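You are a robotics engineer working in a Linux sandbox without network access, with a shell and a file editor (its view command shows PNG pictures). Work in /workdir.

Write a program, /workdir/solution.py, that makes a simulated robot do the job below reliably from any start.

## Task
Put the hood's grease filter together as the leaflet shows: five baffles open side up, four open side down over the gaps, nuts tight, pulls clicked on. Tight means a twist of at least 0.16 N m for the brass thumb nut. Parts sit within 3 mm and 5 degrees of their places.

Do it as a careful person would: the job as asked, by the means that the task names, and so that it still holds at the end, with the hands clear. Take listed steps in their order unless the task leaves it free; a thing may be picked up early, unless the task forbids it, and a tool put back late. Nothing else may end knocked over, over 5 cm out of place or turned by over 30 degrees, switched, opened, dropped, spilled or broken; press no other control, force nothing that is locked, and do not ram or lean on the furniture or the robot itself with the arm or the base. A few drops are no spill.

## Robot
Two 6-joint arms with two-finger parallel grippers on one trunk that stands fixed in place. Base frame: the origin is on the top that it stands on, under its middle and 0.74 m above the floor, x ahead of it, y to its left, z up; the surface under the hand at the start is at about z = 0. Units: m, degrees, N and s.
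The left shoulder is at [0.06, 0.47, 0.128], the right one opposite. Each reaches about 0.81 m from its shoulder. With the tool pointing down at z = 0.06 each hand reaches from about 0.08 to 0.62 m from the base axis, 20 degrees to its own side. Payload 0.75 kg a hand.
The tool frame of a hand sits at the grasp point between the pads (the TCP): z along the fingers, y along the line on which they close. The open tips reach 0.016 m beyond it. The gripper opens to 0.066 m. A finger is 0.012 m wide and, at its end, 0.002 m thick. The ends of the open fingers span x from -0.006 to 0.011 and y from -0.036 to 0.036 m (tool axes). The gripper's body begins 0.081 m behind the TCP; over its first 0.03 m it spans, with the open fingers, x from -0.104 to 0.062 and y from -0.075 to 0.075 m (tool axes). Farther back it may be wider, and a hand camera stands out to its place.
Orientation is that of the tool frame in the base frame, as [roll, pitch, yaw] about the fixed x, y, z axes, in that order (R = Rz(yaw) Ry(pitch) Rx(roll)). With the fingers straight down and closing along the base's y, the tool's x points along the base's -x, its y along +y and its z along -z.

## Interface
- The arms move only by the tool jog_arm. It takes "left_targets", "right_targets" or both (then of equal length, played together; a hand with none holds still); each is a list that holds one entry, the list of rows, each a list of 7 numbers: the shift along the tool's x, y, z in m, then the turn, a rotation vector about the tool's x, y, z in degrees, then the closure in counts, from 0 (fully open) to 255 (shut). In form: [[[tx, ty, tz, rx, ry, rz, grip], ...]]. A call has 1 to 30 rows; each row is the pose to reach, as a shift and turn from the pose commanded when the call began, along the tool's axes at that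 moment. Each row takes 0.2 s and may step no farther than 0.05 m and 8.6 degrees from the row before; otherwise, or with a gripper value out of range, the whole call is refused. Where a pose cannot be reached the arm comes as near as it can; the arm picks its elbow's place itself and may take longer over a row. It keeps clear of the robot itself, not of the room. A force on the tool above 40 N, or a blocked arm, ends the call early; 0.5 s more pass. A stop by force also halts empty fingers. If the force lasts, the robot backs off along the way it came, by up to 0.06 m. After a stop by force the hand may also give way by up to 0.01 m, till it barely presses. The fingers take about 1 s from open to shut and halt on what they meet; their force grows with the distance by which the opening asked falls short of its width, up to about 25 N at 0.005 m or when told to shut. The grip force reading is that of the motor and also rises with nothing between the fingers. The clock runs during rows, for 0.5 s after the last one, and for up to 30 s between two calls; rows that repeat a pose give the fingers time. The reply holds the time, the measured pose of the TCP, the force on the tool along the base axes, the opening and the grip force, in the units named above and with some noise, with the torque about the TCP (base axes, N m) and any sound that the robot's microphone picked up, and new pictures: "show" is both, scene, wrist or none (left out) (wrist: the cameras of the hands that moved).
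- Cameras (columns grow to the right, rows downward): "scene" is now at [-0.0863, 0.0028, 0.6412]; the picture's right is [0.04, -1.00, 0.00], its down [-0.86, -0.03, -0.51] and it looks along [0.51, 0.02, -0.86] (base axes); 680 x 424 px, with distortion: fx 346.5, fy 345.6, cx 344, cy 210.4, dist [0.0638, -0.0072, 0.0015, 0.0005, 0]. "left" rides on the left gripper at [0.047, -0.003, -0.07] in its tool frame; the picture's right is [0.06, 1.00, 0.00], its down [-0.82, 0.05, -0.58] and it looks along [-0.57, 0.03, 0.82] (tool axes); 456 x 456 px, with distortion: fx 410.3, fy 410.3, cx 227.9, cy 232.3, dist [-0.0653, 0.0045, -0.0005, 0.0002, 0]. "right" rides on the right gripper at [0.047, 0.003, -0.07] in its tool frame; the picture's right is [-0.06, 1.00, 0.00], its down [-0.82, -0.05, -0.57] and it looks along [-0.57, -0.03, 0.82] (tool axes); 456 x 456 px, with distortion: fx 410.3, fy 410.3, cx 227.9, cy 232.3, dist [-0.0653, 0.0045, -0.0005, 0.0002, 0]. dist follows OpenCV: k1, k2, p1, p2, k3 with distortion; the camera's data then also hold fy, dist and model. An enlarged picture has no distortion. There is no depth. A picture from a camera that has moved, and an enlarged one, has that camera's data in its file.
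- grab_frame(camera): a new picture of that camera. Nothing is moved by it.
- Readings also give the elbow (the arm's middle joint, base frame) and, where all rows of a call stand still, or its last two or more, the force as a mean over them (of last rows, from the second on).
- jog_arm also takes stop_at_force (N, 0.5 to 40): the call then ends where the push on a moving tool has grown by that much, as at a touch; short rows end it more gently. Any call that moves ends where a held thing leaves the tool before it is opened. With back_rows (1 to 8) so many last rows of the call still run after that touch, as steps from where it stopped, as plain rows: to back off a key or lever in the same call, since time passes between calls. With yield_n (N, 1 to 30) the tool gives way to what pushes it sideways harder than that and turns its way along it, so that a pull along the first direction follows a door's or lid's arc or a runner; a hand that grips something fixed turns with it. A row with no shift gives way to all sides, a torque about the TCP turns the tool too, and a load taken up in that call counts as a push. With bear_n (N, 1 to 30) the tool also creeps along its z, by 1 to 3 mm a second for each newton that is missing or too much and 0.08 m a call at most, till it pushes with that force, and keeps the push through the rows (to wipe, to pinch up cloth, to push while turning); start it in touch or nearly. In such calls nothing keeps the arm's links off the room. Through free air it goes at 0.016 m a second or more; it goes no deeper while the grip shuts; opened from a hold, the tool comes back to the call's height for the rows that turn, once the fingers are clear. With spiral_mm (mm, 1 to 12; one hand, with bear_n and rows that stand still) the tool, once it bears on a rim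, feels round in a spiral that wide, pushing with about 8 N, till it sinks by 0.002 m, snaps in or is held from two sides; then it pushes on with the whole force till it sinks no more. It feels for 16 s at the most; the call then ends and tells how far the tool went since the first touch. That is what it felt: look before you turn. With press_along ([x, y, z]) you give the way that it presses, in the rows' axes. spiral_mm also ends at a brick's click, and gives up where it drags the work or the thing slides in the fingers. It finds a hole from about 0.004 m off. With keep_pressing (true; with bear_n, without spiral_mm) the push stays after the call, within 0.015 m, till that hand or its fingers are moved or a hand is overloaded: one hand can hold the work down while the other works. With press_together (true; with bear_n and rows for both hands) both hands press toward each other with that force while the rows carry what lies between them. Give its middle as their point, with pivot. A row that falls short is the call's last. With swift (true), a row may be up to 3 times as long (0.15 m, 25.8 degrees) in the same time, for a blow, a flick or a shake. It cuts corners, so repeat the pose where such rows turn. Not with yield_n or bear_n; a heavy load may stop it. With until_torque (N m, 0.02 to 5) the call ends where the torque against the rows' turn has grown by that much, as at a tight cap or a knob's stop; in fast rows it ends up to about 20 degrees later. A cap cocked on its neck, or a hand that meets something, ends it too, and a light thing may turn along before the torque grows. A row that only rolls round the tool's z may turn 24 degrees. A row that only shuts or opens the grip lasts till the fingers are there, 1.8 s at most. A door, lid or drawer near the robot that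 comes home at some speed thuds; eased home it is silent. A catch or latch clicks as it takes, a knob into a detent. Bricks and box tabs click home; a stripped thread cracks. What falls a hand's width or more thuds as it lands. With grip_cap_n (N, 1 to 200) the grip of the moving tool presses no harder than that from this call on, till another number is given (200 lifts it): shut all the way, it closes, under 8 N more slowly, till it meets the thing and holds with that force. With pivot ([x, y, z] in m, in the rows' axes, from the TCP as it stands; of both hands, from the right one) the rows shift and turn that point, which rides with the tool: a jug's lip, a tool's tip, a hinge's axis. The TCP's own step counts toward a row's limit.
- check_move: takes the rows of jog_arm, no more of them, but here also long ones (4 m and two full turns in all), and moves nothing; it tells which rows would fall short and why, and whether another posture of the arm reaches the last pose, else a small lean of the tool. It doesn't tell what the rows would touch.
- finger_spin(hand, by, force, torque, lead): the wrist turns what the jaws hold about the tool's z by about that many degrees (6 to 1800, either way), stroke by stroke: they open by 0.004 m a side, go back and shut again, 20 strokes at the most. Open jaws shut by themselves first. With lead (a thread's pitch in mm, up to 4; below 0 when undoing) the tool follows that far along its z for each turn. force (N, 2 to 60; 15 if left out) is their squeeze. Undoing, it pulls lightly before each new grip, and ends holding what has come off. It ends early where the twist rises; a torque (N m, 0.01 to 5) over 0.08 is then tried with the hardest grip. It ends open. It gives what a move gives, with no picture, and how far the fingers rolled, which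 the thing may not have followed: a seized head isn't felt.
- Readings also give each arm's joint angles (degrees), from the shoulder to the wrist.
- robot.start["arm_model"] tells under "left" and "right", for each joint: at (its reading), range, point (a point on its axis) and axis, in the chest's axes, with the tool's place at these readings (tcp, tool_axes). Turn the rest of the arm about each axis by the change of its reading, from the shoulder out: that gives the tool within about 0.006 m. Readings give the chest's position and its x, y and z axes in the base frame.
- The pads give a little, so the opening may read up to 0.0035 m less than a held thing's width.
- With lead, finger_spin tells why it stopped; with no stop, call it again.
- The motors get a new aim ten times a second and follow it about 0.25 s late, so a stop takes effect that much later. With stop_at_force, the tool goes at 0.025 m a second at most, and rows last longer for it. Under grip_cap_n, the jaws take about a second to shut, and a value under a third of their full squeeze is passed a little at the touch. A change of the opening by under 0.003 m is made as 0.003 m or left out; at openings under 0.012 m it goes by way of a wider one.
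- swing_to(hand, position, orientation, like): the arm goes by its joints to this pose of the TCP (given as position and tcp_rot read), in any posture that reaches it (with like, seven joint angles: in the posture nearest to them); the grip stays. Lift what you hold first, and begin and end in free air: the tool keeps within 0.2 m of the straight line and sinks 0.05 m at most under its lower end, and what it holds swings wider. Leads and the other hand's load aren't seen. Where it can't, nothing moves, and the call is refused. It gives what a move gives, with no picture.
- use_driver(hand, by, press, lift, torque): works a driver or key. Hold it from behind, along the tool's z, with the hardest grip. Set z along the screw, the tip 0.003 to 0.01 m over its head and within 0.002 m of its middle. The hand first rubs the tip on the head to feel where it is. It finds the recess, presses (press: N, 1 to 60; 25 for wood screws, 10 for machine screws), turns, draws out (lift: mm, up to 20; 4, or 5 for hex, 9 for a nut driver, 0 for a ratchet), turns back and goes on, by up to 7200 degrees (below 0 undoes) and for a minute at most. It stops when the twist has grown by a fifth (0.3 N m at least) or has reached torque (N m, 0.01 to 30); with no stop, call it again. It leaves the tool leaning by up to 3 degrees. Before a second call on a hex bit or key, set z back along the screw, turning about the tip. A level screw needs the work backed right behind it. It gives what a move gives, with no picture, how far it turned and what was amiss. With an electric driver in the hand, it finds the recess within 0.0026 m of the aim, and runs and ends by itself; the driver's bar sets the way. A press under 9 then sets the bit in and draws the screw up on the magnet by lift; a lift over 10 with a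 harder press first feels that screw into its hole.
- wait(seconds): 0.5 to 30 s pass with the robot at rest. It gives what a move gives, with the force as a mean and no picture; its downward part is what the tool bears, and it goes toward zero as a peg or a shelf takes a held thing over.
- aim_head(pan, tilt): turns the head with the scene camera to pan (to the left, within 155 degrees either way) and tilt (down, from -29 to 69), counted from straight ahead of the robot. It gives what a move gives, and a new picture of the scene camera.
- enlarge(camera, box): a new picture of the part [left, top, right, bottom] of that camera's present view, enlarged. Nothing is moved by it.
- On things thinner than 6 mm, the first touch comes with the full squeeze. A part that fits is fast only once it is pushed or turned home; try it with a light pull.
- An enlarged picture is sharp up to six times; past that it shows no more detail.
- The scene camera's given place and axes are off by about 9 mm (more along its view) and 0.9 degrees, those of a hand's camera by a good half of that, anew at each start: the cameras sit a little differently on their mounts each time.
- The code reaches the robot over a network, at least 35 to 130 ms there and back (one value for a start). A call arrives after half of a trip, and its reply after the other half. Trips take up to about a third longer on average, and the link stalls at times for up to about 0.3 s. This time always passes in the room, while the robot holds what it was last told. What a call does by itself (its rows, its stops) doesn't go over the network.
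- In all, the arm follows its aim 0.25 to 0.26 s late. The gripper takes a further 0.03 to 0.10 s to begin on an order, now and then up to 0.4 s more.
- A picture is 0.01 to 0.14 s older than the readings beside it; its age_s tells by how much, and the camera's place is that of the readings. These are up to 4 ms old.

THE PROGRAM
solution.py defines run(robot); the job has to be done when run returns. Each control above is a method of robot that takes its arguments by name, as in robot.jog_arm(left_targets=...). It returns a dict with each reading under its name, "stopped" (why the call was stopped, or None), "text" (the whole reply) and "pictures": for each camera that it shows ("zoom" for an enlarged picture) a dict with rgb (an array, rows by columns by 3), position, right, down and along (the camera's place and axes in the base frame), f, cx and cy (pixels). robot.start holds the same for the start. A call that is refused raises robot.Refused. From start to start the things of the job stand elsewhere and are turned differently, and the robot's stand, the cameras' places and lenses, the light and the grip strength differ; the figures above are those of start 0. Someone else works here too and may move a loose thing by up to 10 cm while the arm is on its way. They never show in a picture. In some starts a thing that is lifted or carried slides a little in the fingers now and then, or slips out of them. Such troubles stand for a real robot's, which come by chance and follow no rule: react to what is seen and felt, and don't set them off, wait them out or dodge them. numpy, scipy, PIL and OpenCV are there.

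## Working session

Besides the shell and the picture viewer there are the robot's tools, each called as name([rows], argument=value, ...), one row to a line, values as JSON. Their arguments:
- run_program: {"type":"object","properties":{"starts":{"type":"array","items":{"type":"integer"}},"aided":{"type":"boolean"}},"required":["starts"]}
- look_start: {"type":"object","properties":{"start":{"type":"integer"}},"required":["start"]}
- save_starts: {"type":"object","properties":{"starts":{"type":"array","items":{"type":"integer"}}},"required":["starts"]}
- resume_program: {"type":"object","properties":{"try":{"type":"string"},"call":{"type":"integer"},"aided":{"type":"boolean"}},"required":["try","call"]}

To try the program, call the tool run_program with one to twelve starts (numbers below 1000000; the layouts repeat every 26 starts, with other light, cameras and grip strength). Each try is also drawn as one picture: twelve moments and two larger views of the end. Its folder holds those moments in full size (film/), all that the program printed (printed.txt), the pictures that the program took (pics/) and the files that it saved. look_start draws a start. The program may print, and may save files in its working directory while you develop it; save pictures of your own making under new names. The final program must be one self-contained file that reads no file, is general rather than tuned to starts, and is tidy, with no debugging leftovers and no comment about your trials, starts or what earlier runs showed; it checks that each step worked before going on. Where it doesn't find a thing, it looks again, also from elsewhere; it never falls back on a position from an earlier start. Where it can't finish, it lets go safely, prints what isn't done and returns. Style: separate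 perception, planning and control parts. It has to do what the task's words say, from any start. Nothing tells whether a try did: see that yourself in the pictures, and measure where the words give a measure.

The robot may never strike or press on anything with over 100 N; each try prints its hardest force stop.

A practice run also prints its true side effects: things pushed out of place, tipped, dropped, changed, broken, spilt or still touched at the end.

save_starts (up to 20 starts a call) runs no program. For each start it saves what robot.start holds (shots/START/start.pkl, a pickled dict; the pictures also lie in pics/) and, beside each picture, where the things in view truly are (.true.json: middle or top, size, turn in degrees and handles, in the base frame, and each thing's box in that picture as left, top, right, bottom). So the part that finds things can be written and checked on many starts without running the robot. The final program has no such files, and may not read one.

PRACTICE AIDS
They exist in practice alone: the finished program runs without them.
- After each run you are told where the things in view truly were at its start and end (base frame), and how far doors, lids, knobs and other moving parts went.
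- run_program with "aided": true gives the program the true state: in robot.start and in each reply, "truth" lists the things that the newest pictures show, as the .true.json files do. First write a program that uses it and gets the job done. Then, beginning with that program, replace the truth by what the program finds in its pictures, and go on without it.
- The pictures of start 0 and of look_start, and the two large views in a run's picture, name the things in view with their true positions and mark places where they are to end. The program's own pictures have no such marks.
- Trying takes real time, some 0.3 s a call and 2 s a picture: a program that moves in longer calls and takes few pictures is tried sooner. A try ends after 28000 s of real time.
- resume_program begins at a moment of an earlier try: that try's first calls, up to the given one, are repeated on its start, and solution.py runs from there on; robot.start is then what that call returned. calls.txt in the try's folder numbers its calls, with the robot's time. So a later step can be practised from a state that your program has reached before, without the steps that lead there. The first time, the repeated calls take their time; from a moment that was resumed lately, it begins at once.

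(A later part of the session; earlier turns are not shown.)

```bash
cd /workdir; cat src/i_skills.py
```

```text
# ======================================================================================
# Control: the steps of the work
# ======================================================================================

class Skills:
    """The handling steps. Each looks before it acts, checks its result and raises a Setback if that is wrong."""

    SLIDE_IN_HAND, PIVOT_IN_HAND = spread((5, 0.3, 4), (0.5, 5, 0.5)), spread((1.3, 0.3, 1.1), (0.5, 9, 0.5))
    FRAME_NUDGE = spread((5, 5, 0), (0, 0, 1.2))
    PARK = np.radians([58, -5, 100, 0, 85, 0])

    def __init__(self, link, bench, eyes, finder, planner):
        self.link, self.bench, self.eyes, self.finder, self.planner = link, bench, eyes, finder, planner
        self.arms = {side: Arm(link, hand) for side, hand in bench.hands.items()}
        self.frame = bench.frame

    # --- getting about

    def travel(self, side, joints):
        arm = self.arms[side]
        if not arm.tracked:
            arm.regain_track()
        arm.follow(self.planner.path(side, arm.goal, joints))

    def _parking(self, side):
        return self.PARK * [self.arms[side].hand.linkage.outward, 1, 1, 1, 1, 1]

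    def parked(self, side):
        return np.abs(self.arms[side].goal - self._parking(side)).max() < 3 * DEG

    def park(self, *sides):
        for side in sides:
            if not self.parked(side):
                self.travel(side, self._parking(side))

    def go_to(self, side, tool):
        """Brings a hand to a pose in free air, with the other arm out of the way."""
        hand = self.arms[side].hand
        self.park(OTHER[side])
        self.travel(side, hand.joints_for(hand.leaned(tool)).clip(hand.linkage.lowest, hand.linkage.highest))

    def rise(self, side, back=0.0):
        """Draws the tool back along its own axis by `back`, and then up until it is above everything."""
        arm = self.arms[side]
        drawn = arm.intended() @ shift(z=-back)
        arm.slide(drawn, shift(z=max(0.0, 0.105 - drawn[2, 3])) @ drawn)
        if gap(arm.hand.pose(), arm.intended())[2] > 25 * MM:
            arm.slide(arm.hand.pose())
            raise Setback(f"the {side} hand is held down")

    def get_clear(self, side):
        """Gets a hand into free air from wherever a setback has left it."""
        arm, thing = self.arms[side], self.bench.held(side)
        if thing and not self.grips(side, thing.kind):
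            self.finder.lose(thing)
            thing, arm.load = None, 0.0
        if not thing and arm.closure == 255:
            arm.open_to(max(arm.hand.opening + NARROW_PLAY, 0.04))
        if not self.parked(side):
            self.rise(side, 0.0 if thing else 0.05)

    # --- looking

    def see_frame(self, view):
        """Follows the frame, which the work may push about a little."""
        self.frame.loosen(spread((0.2, 0.2, 0), (0, 0, 0.05)))
        return self.eyes.see(view, self.frame, 0.45, self.FRAME_NUDGE)

    def check_frame(self, *views):
        """Follows the frame in pictures that have to show it; if none does, the head has another look."""
        if not any([self.see_frame(view) for view in views]) and not self.see_frame(self.overview(self.frame)):
            self.frame.found = False
            raise Setback("the frame isn't where it was")

    def overview(self, *things):
        """A picture of the head's camera that holds these things."""
        return self.eyes.from_head(np.vstack([carry(thing.pose(), thing.shape.corners) for thing in things]), 0.015)

    def grips(self, side, kind):
        """Whether the shut fingers stand as far apart as they do on a part of this kind."""
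        return -4 * MM < self.arms[side].hand.opening - kind.width < 3 * MM

    def watch(self, side, thing, *others, bearing=False, fresh=False):
        """Looks at the frame and at a held part, which may have moved in the fingers. Returns whether that shows.

        The head looks too if things are named for it, or if the hand's camera leaves a doubt about a long part.
        A round part that is `bearing` on its seat only pivots. In a `fresh` grip, a baffle's way up is checked.
        """
        if not self.grips(side, thing.kind):
            raise Setback(f"the {thing.kind.name} has left the {side} hand")
        view, before = self.eyes.from_hand(side), thing.local()
        self.see_frame(view)
        if fresh and thing.kind is BAFFLES:
            self.eyes.tell_way_up(view, thing)
        if thing.kind.is_round:
            jumps = [self.PIVOT_IN_HAND, self.SLIDE_IN_HAND][:2 - bearing]
        else:
            jumps = [self.SLIDE_IN_HAND + spread(0, (0.7 * abs(thing.local()[1, 2]) / DEG, 0, 0))]
        seen = self.eyes.see(view, thing, 0.5, *jumps)
        sure = seen and thing.pinned and norm(gap(before, thing.local())[:3]) < 2.5 * MM
        if others or (thing.kind.is_long and not sure):
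            view = self.overview(thing, *others)
            (self.check_frame if self.frame in others else self.see_frame)(view)
            seen |= self.eyes.see(view, thing, 0.5, *jumps)
            seen = seen or self.eyes.see(view, thing, 0.55, 2.5 * self.SLIDE_IN_HAND)
        return seen

    # --- picking up

    def _close_on(self, side, thing, grip):
        """Goes in to a grip from close before it, shuts the fingers and takes the part as held.

        The fingers turn a part square to themselves, though a long one may keep some of a steep slant.
        """
        arm, hand = self.arms[side], self.arms[side].hand
        with contextlib.suppress(Shortfall):
            for _ in range(2):
                arm.learn_sag()
                arm.slide(thing.pose() @ grip, pace=0.25)
                if offset(inv(hand.pose()) @ thing.pose() @ grip)[2] < 3 * MM:
                    break
        x, y, z, _, pitch, _ = offset(inv(hand.pose()) @ thing.pose() @ grip)
        if z > 4 * MM or math.hypot(x, y) > 7 * MM:
            raise Setback(f"the {side} fingers have met something above the {thing.kind.name}")
        arm.open_to(0.0)
        if not self.grips(side, thing.kind):
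            raise Setback(f"the {side} hand missed the {thing.kind.name}")
        slant = math.atan(grip[1, 2] / grip[1, 1])
        kept = 0.5 * slant * (thing.kind.is_long and abs(slant) > 10 * DEG)
        turned = grip @ about(PINCH, turn(X, slant - kept))
        doubt = spread((1, 0.4, 1), (0.7 + abs(kept) / DEG, 1, 0.5))
        thing.put(hand, nudge([x, 0, z, 0, pitch, 0]) @ inv(turned), doubt)
        thing.pinned, arm.load = False, thing.kind.mass

    def pick(self, side, thing, tool, place, play):
        """Picks a part up, after a look from above and a close one; if it lies differently, the hand stays empty."""
        arm, spin, grip = self.arms[side], inv(thing.pose()) @ place, inv(place) @ tool

        def as_planned(seen):
            if not seen:
                self.finder.refute(thing)
                raise Setback(f"the {thing.kind.name} isn't where it was")
            change = gap(place, thing.pose())
            if norm(change[:3]) < (8 + 2 * thing.setbacks) * MM and norm(change[3:]) < (10 + 5 * thing.setbacks) * DEG:
                return True
            thing.setbacks += 0.5
            self.rise(side)
            return False

        arm.ask_opening(thing.kind.width + play)
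        self.go_to(side, tool @ shift(z=-0.09))
        thing.set_loose(thing.pose() @ spin, spread(0, 0))
        least = max(0.5, (0.58 if thing.kind.is_round else 0.68) - 0.07 * thing.setbacks)
        if not as_planned(self.finder.confirm(self.eyes.from_hand(side), thing, least)):
            return
        arm.slide(thing.pose() @ grip @ shift(z=-0.03))
        view = self.eyes.from_hand(side)
        if not as_planned(self.eyes.see(view, thing, 0.5, spread((4, 4, 1), (1, 1, 2)))):
            return
        neighbours = [other for other in self.finder.around(thing, 0.07) if other is not thing]
        if not all(self.finder.still_there(view, other) for other in neighbours):
            raise Setback(f"a part beside the {thing.kind.name} isn't where it was")
        try:
            self._close_on(side, thing, grip)
        except Setback:
            self.finder.refute(thing)
            raise
        self.rise(side)
        self.watch(side, thing, fresh=True)

    def pass_on(self, side, thing, giving, spin, grip):
        """Hands a part to the other hand."""
        taker = self.arms[OTHER[side]]
        self.go_to(side, giving)
        self.watch(side, thing, thing)
        thing.put(thing.parent, thing.local() @ spin, spread(1.5, 1))
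        taker.ask_opening(thing.kind.width + WIDE_PLAY + 4 * MM)
        self.travel(taker.side, taker.hand.joints_for(thing.pose() @ grip @ shift(z=-0.075)))
        taker.learn_sag()
        for back in (0.075, 0.028):
            if back < 0.075:
                taker.slide(thing.pose() @ grip @ shift(z=-back))
            if not self.eyes.see(self.eyes.from_hand(taker.side), thing, 0.5, spread(4, 2)):
                raise Setback(f"the {thing.kind.name} doesn't show to the other hand")
        self._close_on(taker.side, thing, grip)
        giver = self.arms[side]
        giver.open_to(thing.kind.width + WIDE_PLAY + 4 * MM)
        giver.load = 0.0
        giver.slide(giver.intended() @ shift(z=-0.075))
        self.park(side)
        self.watch(taker.side, thing, fresh=True)

    # --- putting down

    def _let_go(self, side, thing):
        arm, place = self.arms[side], thing.pose()
        arm.open_to(thing.kind.width + NARROW_PLAY)
        arm.load = 0.0
        thing.set_loose(place, spread((2, 2, 1.5), 1))
        self.rise(side, 0.04)

    def set_down(self, side, thing, place):
        """Lays a held part on a free spot."""
        arm = self.arms[side]
        self.go_to(side, shift(z=0.075) @ place @ inv(thing.local()))
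        self.watch(side, thing)
        arm.slide(shift(z=0.012) @ place @ inv(thing.local()))
        self.watch(side, thing, thing)
        arm.learn_sag()
        arm.slide(shift(z=-MM) @ place @ inv(thing.local()), pace=0.15)
        self._let_go(side, thing)
        thing.set_loose(place, spread((3, 3, 0.5), 1))

    @staticmethod
    def _downhill(thing):
        """The level direction towards the lower end of a part whose other end has been held up; else nothing."""
        ends = carry(thing.pose(), thing.kind.ends)
        slope = ends[ends[:, 2].argmin()] - ends[ends[:, 2].argmax()]
        return unit(slope * [1, 1, 0]) if slope[2] < -3 * MM else np.zeros(3)

    def _new_aim(self, side, thing, attempt):
        """By how much to shift the aim for a part that was held up.

        A baffle goes towards the end that got in. A round part is tried to both sides along the camera's line of sight.
        """
        if thing.kind.is_round:
            sight = (self.arms[side].hand.camera.pose() - thing.pose())[:3, 3]
            return (1.4, -2.8, 1.4, 0)[attempt] * MM * unit(sight * [1, 1, 0])
        return (1.6, 1.2, 0.9, 0)[attempt] * MM * self._downhill(thing) * (thing.kind is BAFFLES)

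    def _wiggle(self, side, thing, tool):
        """Circles with a part that is held up. A long one slides aside as it is pressed, which is made up for."""
        arm = self.arms[side]
        drift = gap(tool, arm.hand.pose())[:3].clip(-2.5 * MM, 2.5 * MM) * [1, 1, 0] * thing.kind.is_long
        radii = np.array([2.5, 4 if thing.kind.is_round else 2.5]) * MM
        steps = [radius * rot(Z * k * math.pi / 3)[:, 0] for radius in radii for k in range(7)]
        arm.slide(*(pose(step - drift) @ tool for step in [*steps, 0]), pace=0.05)

    def _swing(self, side, bar):
        """Swings a bar about the end that is on its stud, bearing down, so that the other end finds its own."""
        arm, ends = self.arms[side], carry(bar.pose(), bar.kind.ends)
        swings = [about(ends[ends[:, 2].argmin()], turn(Z, angle * DEG)) for angle in (0.7, -0.7, 1.4, -1.4, 0)]
        arm.slide(*(shift(z=-0.5 * k * MM) @ swing @ arm.intended() for k, swing in enumerate(swings)), pace=0.05)

    def lay_in(self, side, thing, seat, place):
        """Lowers a held part into its seat. It stays in the hand if it has slid so far that the plan is void."""
        arm, spin, aside = self.arms[side], inv(self.frame.pose() @ seat.above(0)) @ place, np.zeros(3)

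        def goal(height):
            return pose(aside) @ self.frame.pose() @ seat.above(height) @ spin

        def tool(height):
            return goal(height) @ inv(thing.local())

        def sinks_to(height, margin):
            def held_up():
                return thing.misfit(goal(height))[1] > margin

            arm.slide(tool(height), pace=0.1)
            self.watch(side, thing, bearing=True)
            if held_up() and not self._downhill(thing).any():
                self._wiggle(side, thing, tool(height))
                self.watch(side, thing, bearing=True)
            if held_up() and self._downhill(thing).any() and thing.kind is BARS:
                self._swing(side, thing)
                self.watch(side, thing, bearing=True)
            return not held_up()

        hover, dip = seat.entry + 5 * MM, (6 if thing.kind.is_round else 8) * MM
        margins = (6.5 * MM, 8 * MM) if thing.kind is BARS else (3.5 * MM, min(seat.caught, 4 * MM) + 0.5 * MM)
        self.go_to(side, tool(max(hover + 0.03, 0.09 - goal(0)[2, 3])))
        for attempt in range(4):
            seen = self.watch(side, thing)
            if arm.hand.leeway(np.array([tool(0), tool(hover)])).min() < -0.5 * DEG:
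                self.rise(side)
                return
            for look in range(4):
                arm.slide(tool(hover), pace=0.3)
                seen |= self.watch(side, thing, *[self.frame] * (look == 0))
                arm.learn_sag()
                if thing.misfit(goal(hover))[0] < (0.8 + 0.2 * look) * MM:
                    break
            if not seen and thing.setbacks < 4:
                raise Setback(f"it doesn't show how the {seat.name} lies in the fingers")
            if sinks_to(seat.entry - dip, margins[0]) and sinks_to(-1.5 * MM, margins[1]):
                break
            aside += self._new_aim(side, thing, attempt)
            arm.slide(shift(z=hover + 2 * MM) @ arm.intended())
        else:
            raise Setback(f"the {seat.name} doesn't go into its seat")
        self._let_go(side, thing)
        if not self.sits(side, thing, seat, seat.above(0) @ spin):
            raise Setback(f"the {seat.name} doesn't lie in its seat")
        seat.take(thing)

    def inspect(self, side, thing, local):
        """Looks with the hand's and the head's camera at a part that should have this pose in the frame.

        Returns how far it is off sideways and upward, or None if it doesn't show.
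        """
        views = [self.eyes.from_hand(side), self.overview(self.frame)]
        self.check_frame(*views)
        thing.put(self.frame, local, spread((0.6, 0.6, 0.5), 0.3))
        jump = spread((3, 3, 5), 8) if thing.kind.is_round else spread((2.5, 2.5, 8), (4, 3, 1))
        return thing.misfit(self.frame.pose() @ local) if self.eyes.see_in_all(views, thing, 0.42, jump) else None

    def sits(self, side, thing, seat, local):
        """Whether a part is seen to have this pose in the frame. If not, it counts as loose."""
        misfit = self.inspect(side, thing, local)
        if misfit and seat.admits(*misfit):
            thing.put(self.frame, local, spread(0.5, 0.3))
            return True
        thing.set_loose(thing.pose(), spread(2, 2))
        if not misfit:
            self.finder.lose(thing)
        return False

    def draw_frame(self, side, grip, way):
        """Draws the frame by its near rail."""
        arm, opening = self.arms[side], FRAMES.width + WIDE_PLAY + 4 * MM
        arm.ask_opening(opening)
        self.go_to(side, self.frame.pose() @ grip @ shift(z=-0.08))
        self.check_frame(self.eyes.from_hand(side))
        arm.slide(self.frame.pose() @ grip)
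        arm.open_to(0.0)
        start = arm.hand.pose()
        for _ in range(2):
            share_done = gap(start, arm.hand.pose())[:3] @ way / (way @ way)
            arm.slide(pose(way * np.clip(1 - share_done, 0, 1)) @ arm.intended(), pace=0.2)
        drawn = pose(gap(start, arm.hand.pose())[:3] * [1, 1, 0]) @ self.frame.pose()
        self.frame.set_loose(drawn, spread((4, 4, 0.05), (0.05, 0.05, 2.5)))
        arm.slide(arm.hand.pose())
        arm.open_to(opening)
        self.rise(side, 0.04)
        self.check_frame(self.overview(self.frame), self.eyes.from_hand(side))


class Fastening:
    """Fastens the parts that have been laid on their seats: screws the nuts down and clicks the pulls on."""

    OPENING = NUTS.width + 11 * MM
    SEATING_TWIST, LEAST_TWIST, WANTED_TWIST = 0.11, 0.21, 0.26
    TURNS_DOWN, FLAT = 6.5, 45 * DEG
    PUSHES, HARDEST_PUSH = (0, 12, 20, 26, 31, 36, 41, 46, 51), 29

    def __init__(self, skills):
        self.skills, self.frame = skills, skills.frame
        self.snaps = 0

    def _over(self, arm, seat, height, roll):
        """The tool's pose with the fingertips this far above the middle of a part that is home in its seat."""
        return arm.hand.upright((self.frame.pose() @ seat.place)[:3, 3] + height * Z, roll)

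    def _look(self, arm):
        self.skills.check_frame(self.skills.eyes.from_hand(arm.side))

    def screw(self, seat):
        """Runs a nut down its stud, stroke by stroke, and tightens it."""
        nut = seat.thing
        side, rolls = self.skills.planner.upright_hand(nut.pose()[:3, 3] + 4 * MM * Z, self.OPENING, [nut])
        arm = self.skills.arms[side]
        arm.ask_opening(self.OPENING)
        self.skills.go_to(side, self._over(arm, seat, 0.05, rolls[0]))
        self._look(arm)
        arm.settle(self._over(arm, seat, 0.022, rolls[0]))
        twist = self._run_down(arm, seat, *rolls)
        self.skills.rise(side, 0.03)
        misfit = self.skills.inspect(side, nut, seat.place)
        if seat.turns < 1 and not self.skills.sits(side, nut, seat, seat.above(0)):
            seat.thing = None
            raise Setback("the thumb nut isn't on its stud")
        down = misfit[1] < min(2 + 0.7 * nut.setbacks, 4) * MM if misfit else seat.turns > self.TURNS_DOWN - 1
        seat.done = down and twist >= self.LEAST_TWIST
        nut.put(self.frame, seat.place if down else seat.above(-3 * MM), spread(0.5, 0.3))
        if not seat.done:
            raise Setback("the thumb nut isn't tight on its bar")

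    def _run_down(self, arm, seat, first, last):
        """Grips, rolls, lets go and rolls back until the nut is tight. Returns the twist that it held at last."""
        frictions, twist, misses, seated, doubted = [0.04], 0.0, 0, False, False
        for count in range(64):
            if count % 3 == 0 or misses or seated:
                self._look(arm)
            height = max(self.TURNS_DOWN - seat.turns - 1, -0.5 if seated else 2) - min(misses, 2)
            start = arm.goal[5]
            arm.settle(self._over(arm, seat, height * MM, start))
            arm.open_to(0.0)
            if not self.skills.grips(arm.side, NUTS):
                misses += 1
            elif not seated:
                seated, misses = self._stroke(arm, seat, last, frictions), 0
            else:
                twist = self._tighten(arm, last, np.median(frictions))
                seated, misses = twist >= self.SEATING_TWIST, misses + (not arm.tracked)
                if twist >= self.LEAST_TWIST and seat.turns < self.TURNS_DOWN - 2 and not doubted:
                    arm.roll(first - arm.goal[5] - DEG)
                    twist, seated, doubted = 0.0, False, True
            seat.turns += (arm.goal[5] - start) / (2 * math.pi)
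            arm.open_to(self.OPENING)
            if twist >= self.LEAST_TWIST or misses > 2:
                break
            arm.slide(shift(z=0.007 if arm.tracked else 0.02) @ arm.intended())
            if not arm.tracked:
                arm.regain_track()
            arm.roll(-((arm.goal[5] - first + 3 * DEG) // self.FLAT) * self.FLAT - 0.01 * DEG)
        return twist

    def _stroke(self, arm, seat, last, frictions):
        """Rolls the gripped nut on by a whole number of its flats. Returns whether it has met its seat."""
        angle = max((last - arm.goal[5] + 3 * DEG) // self.FLAT, 1) * self.FLAT
        pace = 0.45 if seat.turns + angle / (2 * math.pi) > self.TURNS_DOWN - 1.1 else 1.0
        if arm.roll(angle, pace, until_torque=self.SEATING_TWIST):
            return True
        if arm.twist() - np.median(frictions) >= self.SEATING_TWIST:
            return True
        frictions.append(arm.twist())
        return False

    def _tighten(self, arm, last, friction):
        """Turns on in small steps until the nut holds the wanted twist. Returns the highest twist reached."""
        highest = 0.0
        for count in range(14):
            if arm.goal[5] > last - 2 * DEG or highest >= self.WANTED_TWIST:
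                break
            if count >= 7 and highest < self.SEATING_TWIST:
                break
            step = np.clip((self.WANTED_TWIST - highest) * 50, 3, 8) * DEG
            if arm.roll(step):
                return highest
            highest = max(highest, arm.twist() - friction)
        arm.roll(-3 * DEG)
        return highest

    def press(self, seat):
        """Pushes a pull down with the fingertips until it is heard to snap on."""
        pull, skills = seat.thing, self.skills
        top = PULL.corners[:, 2].max()
        side, rolls = skills.planner.upright_hand(pull.pose()[:3, 3] + (top + 4 * MM) * Z, 0.0, [pull])
        arm = skills.arms[side]
        roll = np.clip(arm.goal[5], *rolls)

        def tool(height):
            return self._over(arm, seat, top + height, roll) @ shift(-FINGER_MIDDLE)

        felt = False
        if skills.link.snaps == self.snaps:
            arm.ask_opening(4 * MM)
            skills.go_to(side, tool(0.04))
            self._look(arm)
            arm.slide(tool(0.014))
            for _ in range(3):
                self._look(arm)
                arm.settle(tool(0.006))
                felt |= self._push(arm, tool(-MM))
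                arm.slide(tool(0.014))
                if skills.link.snaps > self.snaps:
                    break
            arm.ask_opening(FULL_OPENING)
            skills.rise(side)
        seat.done, self.snaps = skills.link.snaps > self.snaps, skills.link.snaps
        if seat.done:
            pull.put(self.frame, seat.place, spread(0.5, 0.3))
            return
        if not felt:
            skills.finder.lose(pull)
        if not felt or not skills.sits(side, pull, seat, seat.place):
            seat.thing = None
        raise Setback("the pull didn't snap on")

    def _push(self, arm, tool):
        """Bears straight down at a pose, harder and harder, until something snaps. Returns whether it met anything."""
        try:
            for newtons in self.PUSHES:
                arm.load = -newtons / 9.81
                arm.slide(tool, pace=0.1)
                if gap(arm.hand.pose(), tool)[2] > 5 * MM:
                    return False
                if self.skills.link.snaps > self.snaps or arm.push() > self.HARDEST_PUSH:
                    break
            return True
        finally:
            arm.load = 0.0
```

```bash
cd /workdir; cat src/g_planner.py; cat dev/bench.py
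```

```text
# ======================================================================================
# Planning
# ======================================================================================

OTHER = dict(zip(SIDES, SIDES[::-1]))
HOPELESS = 1000.0
WIDE_PLAY, NARROW_PLAY = 14 * MM, 8 * MM


class Setback(Exception):
    """A step didn't work out. The job goes on from what is seen afterwards."""


class Shortfall(Setback):
    """The robot didn't let an arm go all the way."""


Manner = collections.namedtuple("Manner", "slant lift play cost")
Pick = collections.namedtuple("Pick", "seat thing side tool place play")

PLACING = [Manner(0, 0, NARROW_PLAY, 0)]
PICKING = [Manner(slant * DEG, 0, WIDE_PLAY, abs(slant / 9) ** 3) for slant in (0, -7, 7, -14, 14)]
CRAMPED = [Manner(wide.slant, lift * MM, NARROW_PLAY, wide.cost + 5 + lift) for wide in PICKING for lift in (0, 3)]


class Holds:
    """For one arm and a part at one pose, the cheapest way to hold it with each of some grips.

    `cost` is per grip. `tool` is the tool's pose for it, `place` the one of the part's equivalent poses that goes
    with it, and `play` tells how much wider than the part the fingers open. A part that is picked up may be taken
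    at a slant, since it turns as the fingers shut, and where room is short with less play or higher up.
    """

    def __init__(self, hand, kind, place, grips, relief, manners=PLACING, most_tilt=40 * DEG):
        places = place @ kind.symmetries
        changes = np.array([about(PINCH, turn(X, manner.slant)) @ shift(z=-manner.lift) for manner in manners])
        _, _, plays, extras = np.array(manners).T
        tools = places[:, None] @ grips[:, None, None] @ changes
        tilt = np.arccos(np.clip(-tools[..., 2, 2], -1, 1))
        cost = np.where(tilt <= most_tilt, (tilt / (24 * DEG)) ** 2 + extras, HOPELESS)
        cost[cost < HOPELESS] += self._strain(hand, tools[cost < HOPELESS])
        for play in set(plays):
            chosen = (cost < HOPELESS) & (plays == play)
            cost[chosen] += hindrance(relief, tools[chosen], kind.width + play)
        rows = np.arange(len(grips))
        spin, manner = np.unravel_index(cost.reshape(len(grips), -1).argmin(axis=1), cost.shape[1:])
        self.tool, self.place, self.play = tools[rows, spin, manner], places[spin], plays[manner]
        self.cost = cost[rows, spin, manner] + (kind.mass * 9.81 * grips[:, 0, 3] / 0.04) ** 2

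    @staticmethod
    def _strain(hand, tools):
        """The cost of joints near their ends at these poses, above them and on the way in."""
        leeway = np.minimum(hand.leeway(tools), hand.leeway(shift(z=0.03) @ tools))
        leeway[:, 2] += 3 * DEG * (leeway[:, 2] > 0)
        leeway = np.minimum(leeway.min(axis=1), np.delete(hand.leeway(tools @ shift(z=-0.06)), 2, axis=1).min(axis=1))
        joints = hand.joints_for(tools)
        stretch = 0.5 * ((40 * DEG - joints[:, 2]) / (24 * DEG)).clip(0) ** 2
        cost = 0.6 * (1 - leeway / (6 * DEG)).clip(0) + 0.03 * np.abs(joints[:, 5]) + stretch
        for k in np.flatnonzero((joints[:, 2] > 122 * DEG) & (leeway > 0)):
            cost[k] += crowding(hand.linkage, joints[k])
        return np.where(leeway > 0, cost, HOPELESS)


def crowding(linkage, joints):
    """The cost of a folded arm with the hand near its own base, which the robot doesn't let it come close to."""
    points = carry(linkage.tool(joints), HAND_CORNERS) - linkage.shoulder
    room = (np.hypot(points[:, 0], points[:, 1]) + (points[:, 2] - 0.05).clip(0)).min()
    return 0.3 * max(0.0, 120 - room / MM) + 0.5 * max(0.0, joints[2] / DEG - 143)


def hindrance(relief, tools, opening):
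    """The cost of coming close to other things with the hand at each of these poses."""
    probes = hand_probes(round(opening / MM))
    points = carry(tools, probes) - np.outer(probes[:, 2] < -45 * MM, Z * 8 * MM)
    tight, roomy = relief.headroom(points), relief.headroom(points, roomy=True)
    return np.where(tight > -2.5 * MM, 0.5 * (0.5 - tight / MM).clip(0) + 1.0 * (roomy < -2.5 * MM), HOPELESS)


def can_share(kind, grips, others):
    """Whether two hands can hold a part together, for each grip, each other grip and each of the part's symmetries.

    They come from opposite sides, with the fingers apart or crossed.
    """
    first, second = grips[:, None, None], (kind.symmetries @ others[:, None])[None]
    facing, along = ((first[..., :3, k] * second[..., :3, k]).sum(axis=-1) for k in (2, 1))
    apart = np.linalg.norm(carry(first, [PINCH]) - carry(second, [PINCH]), axis=-1)[..., 0]
    return (facing < -0.45) & ((apart > 28 * MM) | (np.abs(along) < 0.15))


class Ways:
    """The costs of getting a part of one kind to a seat: directly, from hand to hand, or set down in between."""

    HANDOVER, RELAY = 4.0, 3.0

    def __init__(self, bench, kind, grips):
        self.bench, self.kind, self.grips, self.relief = bench, kind, grips, bench.relief()
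        self.sharing = np.where(can_share(kind, grips, grips).any(axis=2), self.HANDOVER, HOPELESS)
        if kind.is_round:
            self.sharing += 2 + 3 * (1 + np.outer(grips[:, 2, 2], grips[:, 2, 2]))
        self.places = self._free_places()
        self.spots = [(self.holds(place, self.relief), self.holds(place, self.relief, manners=PICKING))
                      for place in self.places]

    def holds(self, place, relief, **options):
        return {side: Holds(hand, self.kind, place, self.grips, relief, **options)
                for side, hand in self.bench.hands.items()}

    def _free_places(self):
        """Poses on level, empty spots: some between the arms, and some before each of them."""
        kind, chosen = self.kind, []
        half = np.abs(kind.shape.corners[:, :2]).max(axis=0) + np.array([12, 26 if kind is EDGEWISE else 12]) * MM
        footprint = box(np.linspace(-1, 1, math.ceil(half[0] / (4 * MM))), np.linspace(-1, 1, 7), (0,)) * [*half, 0]
        yaws = [0] if kind.is_round else [0, math.pi / 2]
        places = np.array([flat(x, y, 0, yaw) for x in np.arange(0.11, 0.46, 0.012)
                           for y in np.arange(-0.42, 0.42, 0.012) for yaw in yaws])
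        heights = self.relief.under(carry(places, footprint))
        places[:, 2, 3] = heights.max(axis=1)
        free = (np.ptp(heights, axis=1) < MM) & (places[:, 2, 3] < 11 * MM)
        free &= (np.abs(carry(inv(self.bench.frame.pose()), places[:, :3, 3])[:, :2]) > 0.14).any(axis=1)
        places = places[free]
        for anchor in [(0.22, 0.0)] * (6 if kind.is_round else 2) + [(0.3, 0.27), (0.3, -0.27)]:
            if len(places):
                chosen.append(places[np.linalg.norm(places[:, :2, 3] - anchor, axis=1).argmin()])
                places = places[np.linalg.norm(places[:, :2, 3] - chosen[-1][:2, 3], axis=1) > 0.03]
        return [kind.resting(lay, *place[:3, 3], heading(place)) for place in chosen for lay in kind.lays]

    def _unseen(self, hand):
        """The cost of grips with which the hand's camera sees neither end of the part."""
        ends = carry(np.linalg.inv(self.grips @ hand.camera.nominal), self.kind.ends)
        return 2.0 * ~(np.abs(ends[..., 1]) < 0.5 * ends[..., 2]).any(axis=1)

    def cheapest(self, seat):
        """For each side and grip, what it costs to go on to a seat, or for a baffle on its side to be put down."""
        if self.kind is EDGEWISE:
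            return [np.min([puts[side].cost for puts, _ in self.spots], axis=0, initial=HOPELESS) for side in SIDES]
        options, _ = self.to(seat)
        return [options[side].min(axis=0) for side in SIDES]

    def to(self, seat):
        """For each side and grip, what it costs to go on directly, by the other hand, and by way of each spot."""
        at_seat = self.holds(self.bench.frame.pose() @ seat.above(0), self.relief, most_tilt=32 * DEG)
        direct = {side: 1.5 * at_seat[side].cost + self._unseen(hand) for side, hand in self.bench.hands.items()}
        best = direct
        for _ in range(3):
            onward = [self.RELAY + min((picks[side].cost + best[side]).min() for side in SIDES)
                      for _, picks in self.spots]
            options = {side: np.array([direct[side], (self.sharing + best[OTHER[side]]).min(axis=1),
                                       *(puts[side].cost + rest for (puts, _), rest in zip(self.spots, onward))])
                       for side in SIDES}
            best = {side: options[side].min(axis=0) for side in SIDES}
        return options, at_seat


class Planner:
    """Chooses which part goes where, by which hand and way."""

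    EASY_REACH = 0.56

    def __init__(self, bench):
        self.bench, self.hands = bench, bench.hands
        self.random = np.random.default_rng(0)
        self.meeting_poses = np.array([pose(self.random.uniform((0.18, -0.1, 0.16), (0.36, 0.1, 0.28)), rotation)
                                       for rotation in Rotation.random(8000, random_state=0).as_matrix()])

    def _whim(self, thing, count):
        """Random costs that grow with a thing's setbacks, so that what failed isn't simply repeated."""
        return self.random.random(count) * thing.setbacks

    def _on_frame(self, thing):
        points = carry(inv(self.bench.frame.pose()) @ thing.pose(), thing.shape.corners)
        return bool((np.abs(points[:, :2]) < 0.125).all(axis=1).any())

    def next_pick(self, kind, seats, later_seats):
        """The seat to fill next, the part of this kind for it and how to pick that up; or None if there is no way.

        The parts are shared out over the seats of later steps too. One that lies loose on the frame goes first.
        """
        things, wanted = self.bench.loose(kind), seats + [seat for seat in later_seats if seat.kind is kind]
        if not things:
            return None
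        ways = Ways(self.bench, kind, kind.grips)
        onward = np.array([ways.cheapest(seat) for seat in wanted])
        picks = [ways.holds(thing.pose(), self.bench.relief([thing]), manners=PICKING + CRAMPED) for thing in things]
        taking = np.array([[holds[side].cost + self._whim(thing, len(kind.grips)) + thing.setbacks for side in SIDES]
                           for thing, holds in zip(things, picks)])
        total = (taking[:, None] + onward[None]).reshape(len(things), len(wanted), -1)
        cheapest = total.min(axis=2).clip(max=HOPELESS)
        rank = cheapest + 100
        rank[linear_sum_assignment(cheapest + 100 * (np.arange(len(wanted)) >= len(seats)))] -= 100
        rank[list(map(self._on_frame, things))] -= 200
        i, j = np.unravel_index(rank[:, :len(seats)].argmin(), (len(things), len(seats)))
        if cheapest[i, j] >= HOPELESS:
            return None
        side, grip = divmod(int(total[i, j].argmin()), len(kind.grips))
        holds = picks[i][SIDES[side]]
        return Pick(wanted[j], things[i], SIDES[side], holds.tool[grip], holds.place[grip], holds.play[grip])

    def next_move(self, side, thing, seat):
        """What to do with a held part: ("seat", its pose there), ("pass", meeting) or ("set down", its pose)."""
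        kind, grip = thing.kind, inv(thing.local())
        ways = Ways(self.bench, kind, np.array([*kind.grips, grip]))
        options, at_seat = ways.to(seat)
        costs = options[side][:, -1]
        costs[2:] = np.minimum(costs[2:], [HOPELESS / 2 + puts[side].cost[-1] for puts, _ in ways.spots])
        for choice in np.argsort(costs):
            if costs[choice] >= HOPELESS:
                break
            if choice == 0:
                return "seat", at_seat[side].place[-1]
            if choice > 1:
                return "set down", ways.spots[choice - 2][0][side].place[-1]
            taking = (ways.sharing[-1] + options[OTHER[side]].min(axis=0))[:-1]
            grips = [kind.grips[k] for k in np.argsort(taking)[:12] if taking[k] < HOPELESS]
            meeting = self._meeting(side, thing, grips)
            if meeting:
                return "pass", meeting
        raise Setback(f"there is no way on with the {kind.name} in the {side} hand")

    def spot(self, side, thing):
        """The pose at which a held part is most easily let go: on the table, or just over it if the fingers need it."""
        ways = Ways(self.bench, thing.kind, inv(thing.local())[None])
        for height, most_tilt in (0, 40), (5, 50), (12, 70):
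            options = [ways.holds(shift(z=height * MM) @ place, ways.relief, most_tilt=most_tilt * DEG)[side]
                       for place in ways.places]
            best = min(options, key=lambda holds: holds.cost[0], default=None)
            if best and best.cost[0] < HOPELESS:
                return best.place[0]
        raise Setback(f"there is no place to set the {thing.kind.name} down")

    def _meeting(self, side, thing, grips):
        """For passing a part on: the giver's tool pose, a symmetry of the part and the taker's grip; or None."""
        kind, held, relief = thing.kind, inv(thing.local()), self.bench.relief()
        giver, taker = self.hands[side], self.hands[OTHER[side]]
        probes = hand_probes(round((kind.width + WIDE_PLAY) / MM))
        for grip in grips:
            found = []
            for spin in kind.symmetries[can_share(kind, held[None], grip[None])[0, 0]]:
                between_hands = inv(held) @ spin @ grip
                points = carry(between_hands, probes)
                finger_room = fingers(round(kind.width / MM)).distance(points).min()
                if finger_room < 2.5 * MM or GRIPPER.distance(points).min() < 12.5 * MM:
                    continue
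                giving, taking = self.meeting_poses, self.meeting_poses @ between_hands
                leeway = np.min([hand.leeway(tools @ shift(z=-back)).min(axis=1) for back in (0, 0.08)
                                 for hand, tools in ((giver, giving), (taker, taking))], axis=0)
                effort = sum(np.abs(hand.joints_for(tools)[:, [3, 5]]).sum(axis=1)
                             for hand, tools in ((giver, giving), (taker, taking)))
                cost = 3 * (1 - leeway / (20 * DEG)).clip(0) + 0.25 * effort + 8 * giving[:, 2, 3]
                for k in np.argsort(np.where(leeway > 4 * DEG, cost, np.inf))[:min(40, (leeway > 4 * DEG).sum())]:
                    points = np.vstack([carry(giving[k], probes), carry(taking[k], probes),
                                        carry(giving[k] @ thing.local(), kind.shape.corners)])
                    if relief.headroom(points, roomy=True) > 0.04:
                        found.append((cost[k], giving[k], spin, grip))
                        break
            if found:
                return min(found, key=lambda option: option[0])[1:]
        return None

    def _longest_reach(self, frame_pose):
        """How far from a shoulder the farthest stud is, for the arms that can turn to it."""
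        above_studs = box((-121, 121), (-100, 100), (60,)) * MM
        tools = frame_pose @ np.array([pose(stud, rot(Y * math.pi)) for stud in above_studs])
        return np.min([np.linalg.norm((tools[:, :3, 3] - hand.linkage.shoulder)[:, :2], axis=1)
                       + (hand.leeway(tools)[:, 0] < 2.5 * DEG) for hand in self.hands.values()], axis=0).max()

    def frame_pull(self):
        """How to draw the frame closer, so that all studs are in easy reach: side, grip and shift; or None."""
        start, relief = self.bench.frame.pose(), self.bench.relief([self.bench.frame])
        footprint = box(np.linspace(-0.136, 0.136, 70), np.linspace(-0.144, 0.144, 70), (0,))
        at_start = {side: Holds(hand, FRAMES, start, FRAMES.grips, relief).cost for side, hand in self.hands.items()}
        best, plan = max(self._longest_reach(start), self.EASY_REACH), None
        for (k, grip), way in itertools.product(enumerate(FRAMES.grips), np.arange(40, 9, -5) * MM):
            direction = unit(start[:3, :3] @ carry(grip, [PINCH])[0] * [1, 1, 0])
            end = pose(direction * way) @ start
            if relief.under(carry(pose(direction * 12 * MM) @ end, footprint)).max() > 0:
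                continue
            for side, hand in self.hands.items():
                effort = at_start[side][k] + Holds(hand, FRAMES, end, grip[None], relief).cost[0]
                cost = max(self._longest_reach(end), self.EASY_REACH) + 0.1 * way + MM * effort
                if cost < best:
                    best, plan = cost, (side, grip, direction * way)
        return plan

    def upright_hand(self, point, opening, without):
        """The side that comes down on a point most nearly upright, and the range of roll that is free there."""
        relief, options = self.bench.relief(without), []
        for side, hand in self.hands.items():
            joints = hand.joints_for(hand.upright(point))
            rolls = np.arange(-168, 169, 6) * DEG
            tools = np.array([hand.links(np.r_[joints[:5], roll])[2] for roll in rolls])
            free = (hindrance(relief, tools, opening) < HOPELESS) & (hand.linkage.leeway(joints)[:5].min() > 0)
            if free.any():
                index = np.flatnonzero(free)
                run = rolls[max(np.split(index, np.flatnonzero(np.diff(index) > 1) + 1), key=len)]
                merit = -tools[0, 2, 2] + 1e-4 * len(run) + 0.01 * min(joints[2], 1.0)
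                options.append((merit, side, (run[0], run[-1])))
        if not options:
            raise Setback("neither hand can come down on the place")
        return max(options)[1:]

    def viewpoint(self, side, point, distance, yaws, lean):
        """A tool pose at which the hand's camera looks at a point, or at the nearest place that it can."""
        hand = self.hands[side]
        tools = np.array([turn(Z, yaw) @ turn(Y, math.pi + lean) for yaw in yaws])
        cameras = tools @ hand.camera.nominal
        ideal = point - distance * cameras[:, :3, 2] - cameras[:, :3, 3]
        home = np.array([0.27, 0.6 * hand.linkage.shoulder[1], ideal[0, 2]])
        tools = np.array([pose(at + share * (home - at), tool)
                          for share in np.linspace(0, 1, 30) for at, tool in zip(ideal, tools)])
        clear = self.bench.relief().headroom(carry(tools, hand_probes(66)), roomy=True) > 0.04
        return tools[np.argmax(clear & (hand.leeway(tools).min(axis=1) > 3 * DEG))]

    def path(self, side, start, goal):
        """Joint angles that lead from start to goal clear of the things, the leaflet and the other arm."""
        hand, other = self.hands[side], self.hands[OTHER[side]]
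        relief, probes = self.bench.relief(), hand_probes(round(hand.opening / MM))[::2]
        solids = other.solids(other.joints)
        if held := self.bench.held(side):
            probes = np.vstack([probes, carry(held.local(), held.shape.skin(15 * MM))])
        if held := self.bench.held(other.side):
            solids.append((held.shape, held.pose()))

        def room(joints):
            points = carry(hand.links(joints)[2], probes)
            from_solids = (shape.distance(carry(inv(at), points)).min() for shape, at in solids)
            return min(relief.headroom(points, roomy=True), *from_solids)

        def stretch(a, b):
            count = 2 + int(np.abs((b - a) * [1, 1, 1, 0.5, 0.5, 0.35]).max() / (1.5 * DEG))
            return list(np.linspace(a, b, count)[1:])

        needed = min(25 * MM, room(start) - 2 * MM, room(goal) - 2 * MM)
        for attempt in range(400):
            scatter = min(attempt, 100) * 0.008 * np.array([0.6, 0.5, 0.7, 1, 1, 2])
            via = (start + goal) / 2 + self.random.normal(size=6) * scatter
            via = via.clip(hand.linkage.lowest, hand.linkage.highest) if attempt else via
            path = stretch(start, via) + stretch(via, goal)
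            if all(room(path[k]) >= needed for k in self.random.permutation(len(path))):
                return path
        raise Setback(f"there is no free way for the {side} arm")
"""offline benchmark of the search: bench.py [case indices]"""
exec(open('/workdir/dev/load.py').read()); exec(open('/workdir/dev/replay.py').read())
import sys,time,json
cv2.setNumThreads(1)
class Stock:
    """stands in for the head: crops the sharpest recorded picture that holds the points"""
    def __init__(s,job,run,calls):
        s.job=job; s.pics=[]
        m=_pics(run)
        for c in calls:
            if c in m and 'zoom' in m[c]: s.pics.append((c,picture(run,c)))
        s.views=[View(d) for _,d in s.pics]; s.n=0
    def __call__(s,points,border=0.02):
        eyes=s.job.eyes; best=None; s.n+=1
        for (c,d),v in zip(s.pics,s.views):
            eyes.head.nominal=v.reported; local=carry(inv(eyes.head.pose()),points); px=v.project(local)
            lo,hi=px.min(0),px.max(0); inside=np.prod((np.minimum(hi,v.size)-np.maximum(lo,0)).clip(0))/np.prod(hi-lo)
            half=np.ptp(px,axis=0)/2+border*v.focal/local[:,2].mean(); k=(half/v.size).max()*2
            key=min(inside,0.995)*10-abs(math.log(k))*(1 if k<1 else 0.5)
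            if best is None or key>best[0]: best=(key,c,d,v,px,k)
        _,c,d,v,px,k=best; d=dict(d)
        if k<0.9:
            k=max(k,v.focal[0]/346/6); half=k*v.size/2; mid=np.clip((px.min(0)+px.max(0))/2,half,v.size-half); o=mid-half
            d['rgb']=cv2.warpAffine(np.ascontiguousarray(d['rgb']),np.array([[k,0,o[0]+0.5*k-0.5],[0,k,o[1]+0.5*k-0.5]]),tuple(map(int,v.size)),flags=cv2.INTER_CUBIC|cv2.WARP_INVERSE_MAP,borderMode=cv2.BORDER_REPLICATE)
            d['f']=d['f']/k; d.pop('fy',None); d['cx']=(d['cx']-o[0])/k; d['cy']=(d['cy']-o[1])/k
        v=View(d); eyes.head.nominal=v.reported; v.camera=eyes.head; v.call=c; return v
def cases():
    out=[]
    for d in sorted(glob.glob('/workdir/runs/03[57]_*'))+sorted(glob.glob('/workdir/runs/039_*'))+sorted(glob.glob('/workdir/runs/04*')):
        run=d.split('/')[-1]
        if not os.path.exists(d+'/log.txt'): continue
        L=loglines(run); K=cks(run)
        for i,(c,l) in enumerate(L):
            if 'SETBACK' in l and 'held thing left' in l:
                ck=min(k for k in K if k>=c); nxt=next((cc for cc,x in L[i:] if x.startswith('PICK')),None)
                pick=[x for _,x in L[:i] if x.startswith('PICK')][-1]; key=re.search(r'(baffle|bar|nut|pull)',pick).group(1)
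                if nxt: out.append((run,ck,nxt,key))
    for d in sorted(glob.glob('/workdir/runs/03[579]_*'))+sorted(glob.glob('/workdir/runs/04*')):
        run=d.split('/')[-1]
        if os.path.exists(d+'/log.txt') and len(K:=cks(run))>1: out.append((run,K[0],K[1],'survey'))
    return out
def truths(run,a,b,key):
    f='/workdir/runs/%s/truth.jsonl'%run
    if not os.path.exists(f): return []
    return list({tuple(np.round(np.array(t[1])/5)):t for c,ts in map(json.loads,open(f)) if a<c<=b for t in ts if key in t[0]}.values())
def setup(run,ck,nxt):
    job=restore(run,ck); Dbg.robot=None
    job.finder.refuted=[]; job.finder.orderly=False
    for s in SIDES: job.bench.hands[s].joints=job.skills._parking(s)
    job.eyes.from_head=Stock(job,run,range(ck,nxt+1)); job.skills.park=lambda *a:None
    return job
def report(job,things,T):
    out=[]
    for t in things:
        if not t.found: out.append('MISSING'); continue
        p=t.pose()[:3,3]*1000; near=min(T,key=lambda x:norm(p-x[1]),default=None)
        tilt=math.acos(np.clip((t.pose()@(turn(X,math.pi/2) if t.kind is EDGEWISE else np.eye(4)))[2,2],-1,1))/DEG
        out.append('%s%s%s'%('E'*(t.kind is EDGEWISE),P(t.pose()),'' if near is None else ' err %s tilt %.0f/%.0f %s'%((p-near[1]).round(),tilt,near[3],'ok' if norm(p-near[1])<12 and abs(tilt-near[3])<15 else 'WRONG')))
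    return out
if __name__=='__main__':
    C=cases(); sel=[int(a) for a in sys.argv[1:] if a.isdigit()]; keys=[a for a in sys.argv[1:] if a.isalpha()]
    if '-v' in sys.argv:
        os.makedirs('/tmp/b',exist_ok=True); os.chdir('/tmp/b'); os.system('rm -rf fits log.txt'); instrument(None); Dbg.file=sys.stdout
    if '-s' in sys.argv:
        S=[]; wrap_method(Finder,'_best',after=lambda self,r,dt,v,t,*a:S.append((r[0].merit,'%s%s %.2f/%.2f e%.0f m%.0f l%.0f %s'%('E'*(t.kind is EDGEWISE),t.kind.name[-6:],r[0].support,r[0].pinned,r[0].extent,r[0].merit,r[1],P(v.camera.pose()@r[0].fitted)),self._clarity(t.kind,r[0]),t.kind)))
        def done(self,r,dt,*a):
            _,txt,c,k=max(S,key=lambda s:s[0]); S.clear(); c=r; r=r>=a[-1]
            if (c>0.5 and not r) or (r and c<(0.8 if k.mass else 0.95)): print('    ','ok' if r else 'NO','%.2f'%c,txt)
        wrap_method(Finder,'_discover',before=lambda *a:S.clear(),after=done)
    for n,(run,ck,nxt,key) in enumerate(C):
        if (sel and n not in sel) or (keys and key not in keys): continue
        job=setup(run,ck,nxt); lost=list(job.finder.lost); t0=time.time(); stock=job.eyes.from_head
        if '-v' in sys.argv:
            def fh(*a,**k): Dbg.calls+=1; return stock(*a,**k)
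            job.eyes.from_head=fh; Dbg.calls=0
        try:
            if key=='survey':
                job.finder.orderly=True; job.survey(); T=[t for t in truths(run,ck,nxt,'baffle')]
                r=[x for x in report(job,[t for t in job.bench.things if t.kind.name=='baffle'],T) if 'WRONG' in x or 'MISS' in x or not re.search(r'yaw -?(0|180|179)\.\d tilt (0|180).0',x)]
                print(n,run,'survey views',stock.n,'%.0fs'%(time.time()-t0),r,[t.kind.name for t in job.bench.things if not t.found],[t.kind.name[-4:]+P(t.pose()) for t in job.bench.things if t.found and t.kind.is_round and t.pose()[2,2]<0.99],flush=True); continue
            job.take_stock(job.open_seats()[0])
        except Setback as e: print(n,run,e); continue
        print(n,run,ck,key,'views',stock.n,'%.0fs'%(time.time()-t0),*report(job,lost,truths(run,ck,nxt,key)),flush=True)
```

```bash
cd /workdir; for s in 218 225 227 212 217; do echo "== $s"; grep -n -E "SETBACK|STOPPED|REFUSED|CRASH" runs/040_start$s/log.txt | cut -c1-200; done; cat /tmp/show.sh
```

```text
== 218
1066:[498 726s] STOPPED jog_arm stopped in row 27 (right hand): the torque grew by the amount asked; the commanded pose is now the measured one
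1217:[587 869s] STOPPED jog_arm stopped in row 30 (right hand): the torque grew by the amount asked; the commanded pose is now the measured one
1367:[678 1020s] STOPPED jog_arm stopped in row 30 (left hand): the torque grew by the amount asked; the commanded pose is now the measured one
1542:[786 1192s] STOPPED jog_arm stopped in row 30 (left hand): the torque grew by the amount asked; the commanded pose is now the measured one
1650:[840 1255s] SETBACK the pull isn't where it was
1668:[852 1273s] STOPPED jog_arm stopped in row 3 (right hand): the force on the tool passed its limit at 50 N (the readings are from after the stop); the commanded pose is now the measured one
1670:[852 1273s] SETBACK the right arm stopped: stopped in row 3 (right hand): the force on the tool passed its limit at 50 N (the readings are from after the stop); the commanded pose is now the meas
== 225
398:[192 301s] STOPPED jog_arm stopped in row 6 (right hand): the held thing left the tool; the commanded pose is now the measured one
400:[192 301s] SETBACK the right arm stopped: stopped in row 6 (right hand): the held thing left the tool; the commanded pose is now the measured one
1135:[531 756s] STOPPED jog_arm stopped in row 27 (right hand): the torque grew by the amount asked; the commanded pose is now the measured one
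1307:[633 914s] STOPPED jog_arm stopped in row 28 (right hand): the torque grew by the amount asked; the commanded pose is now the measured one
1451:[722 1058s] STOPPED jog_arm stopped in row 29 (left hand): the torque grew by the amount asked; the commanded pose is now the measured one
1483:[742 1085s] STOPPED jog_arm stopped in row 1 (right hand): the force on the tool passed its limit at 40 N (the readings are from after the stop); the commanded pose is now the measured one
1593:[809 1198s] STOPPED jog_arm stopped in row 30 (left hand): the torque grew by the amount asked; the commanded pose is now the measured one
== 227
174:[99 180s] STOPPED jog_arm stopped in row 5 (left hand): the held thing left the tool; the commanded pose is now the measured one
176:[99 180s] SETBACK the left arm stopped: stopped in row 5 (left hand): the held thing left the tool; the commanded pose is now the measured one
888:[413 606s] STOPPED jog_arm stopped in row 1 (right hand): the held thing left the tool; the commanded pose is now the measured one
890:[413 606s] SETBACK the right arm stopped: stopped in row 1 (right hand): the held thing left the tool; the commanded pose is now the measured one
1079:[529 782s] STOPPED jog_arm stopped in row 30 (right hand): the torque grew by the amount asked; the commanded pose is now the measured one
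1103:[542 795s] SETBACK the thumb nut isn't tight on its bar
1114:[550 806s] STOPPED jog_arm stopped in row 2 (right hand): the torque grew by the amount asked; the commanded pose is now the measured one
1262:[649 976s] STOPPED jog_arm stopped in row 30 (left hand): the torque grew by the amount asked; the commanded pose is now the measured one
1397:[734 1126s] STOPPED jog_arm stopped in row 27 (right hand): the torque grew by the amount asked; the commanded pose is now the measured one
1568:[839 1305s] STOPPED jog_arm stopped in row 29 (left hand): the torque grew by the amount asked; the commanded pose is now the measured one
== 212
1074:[483 732s] STOPPED jog_arm stopped in row 27 (right hand): the torque grew by the amount asked; the commanded pose is now the measured one
1286:[633 952s] STOPPED jog_arm stopped in row 5 (right hand): the torque grew by the amount asked; the commanded pose is now the measured one
1479:[745 1134s] STOPPED jog_arm stopped in row 30 (left hand): the torque grew by the amount asked; the commanded pose is now the measured one
1719:[910 1378s] STOPPED jog_arm stopped in row 3 (left hand): the torque grew by the amount asked; the commanded pose is now the measured one
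1957:[1023 1528s] SETBACK the pull doesn't go into its seat
2077:[1073 1589s] SETBACK the pull doesn't go into its seat
== 217
305:[140 214s] SETBACK the baffle isn't where it was
690:[313 446s] STOPPED jog_arm stopped in row 6 (right hand): the held thing left the tool; the commanded pose is now the measured one
692:[313 446s] SETBACK the right arm stopped: stopped in row 6 (right hand): the held thing left the tool; the commanded pose is now the measured one
1111:[533 754s] STOPPED jog_arm stopped in row 27 (right hand): the torque grew by the amount asked; the commanded pose is now the measured one
1252:[618 895s] STOPPED jog_arm stopped in row 28 (right hand): the torque grew by the amount asked; the commanded pose is now the measured one
1388:[702 1027s] STOPPED jog_arm stopped in row 28 (right hand): the torque grew by the amount asked; the commanded pose is now the measured one
1544:[797 1187s] STOPPED jog_arm stopped in row 28 (right hand): the torque grew by the amount asked; the commanded pose is now the measured one
awk -F'[][ ]' -v a=$2 -v b=$3 '$2>=a && $2<=b' /workdir/runs/$1/log.txt | grep -v " dq \| frame [01]\.\|CK real" | cut -c1-${4:-200} | sed 's/  */ /g; s/frame err \[[^]]*\] foot.top err \[[^]]*\] //'
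```

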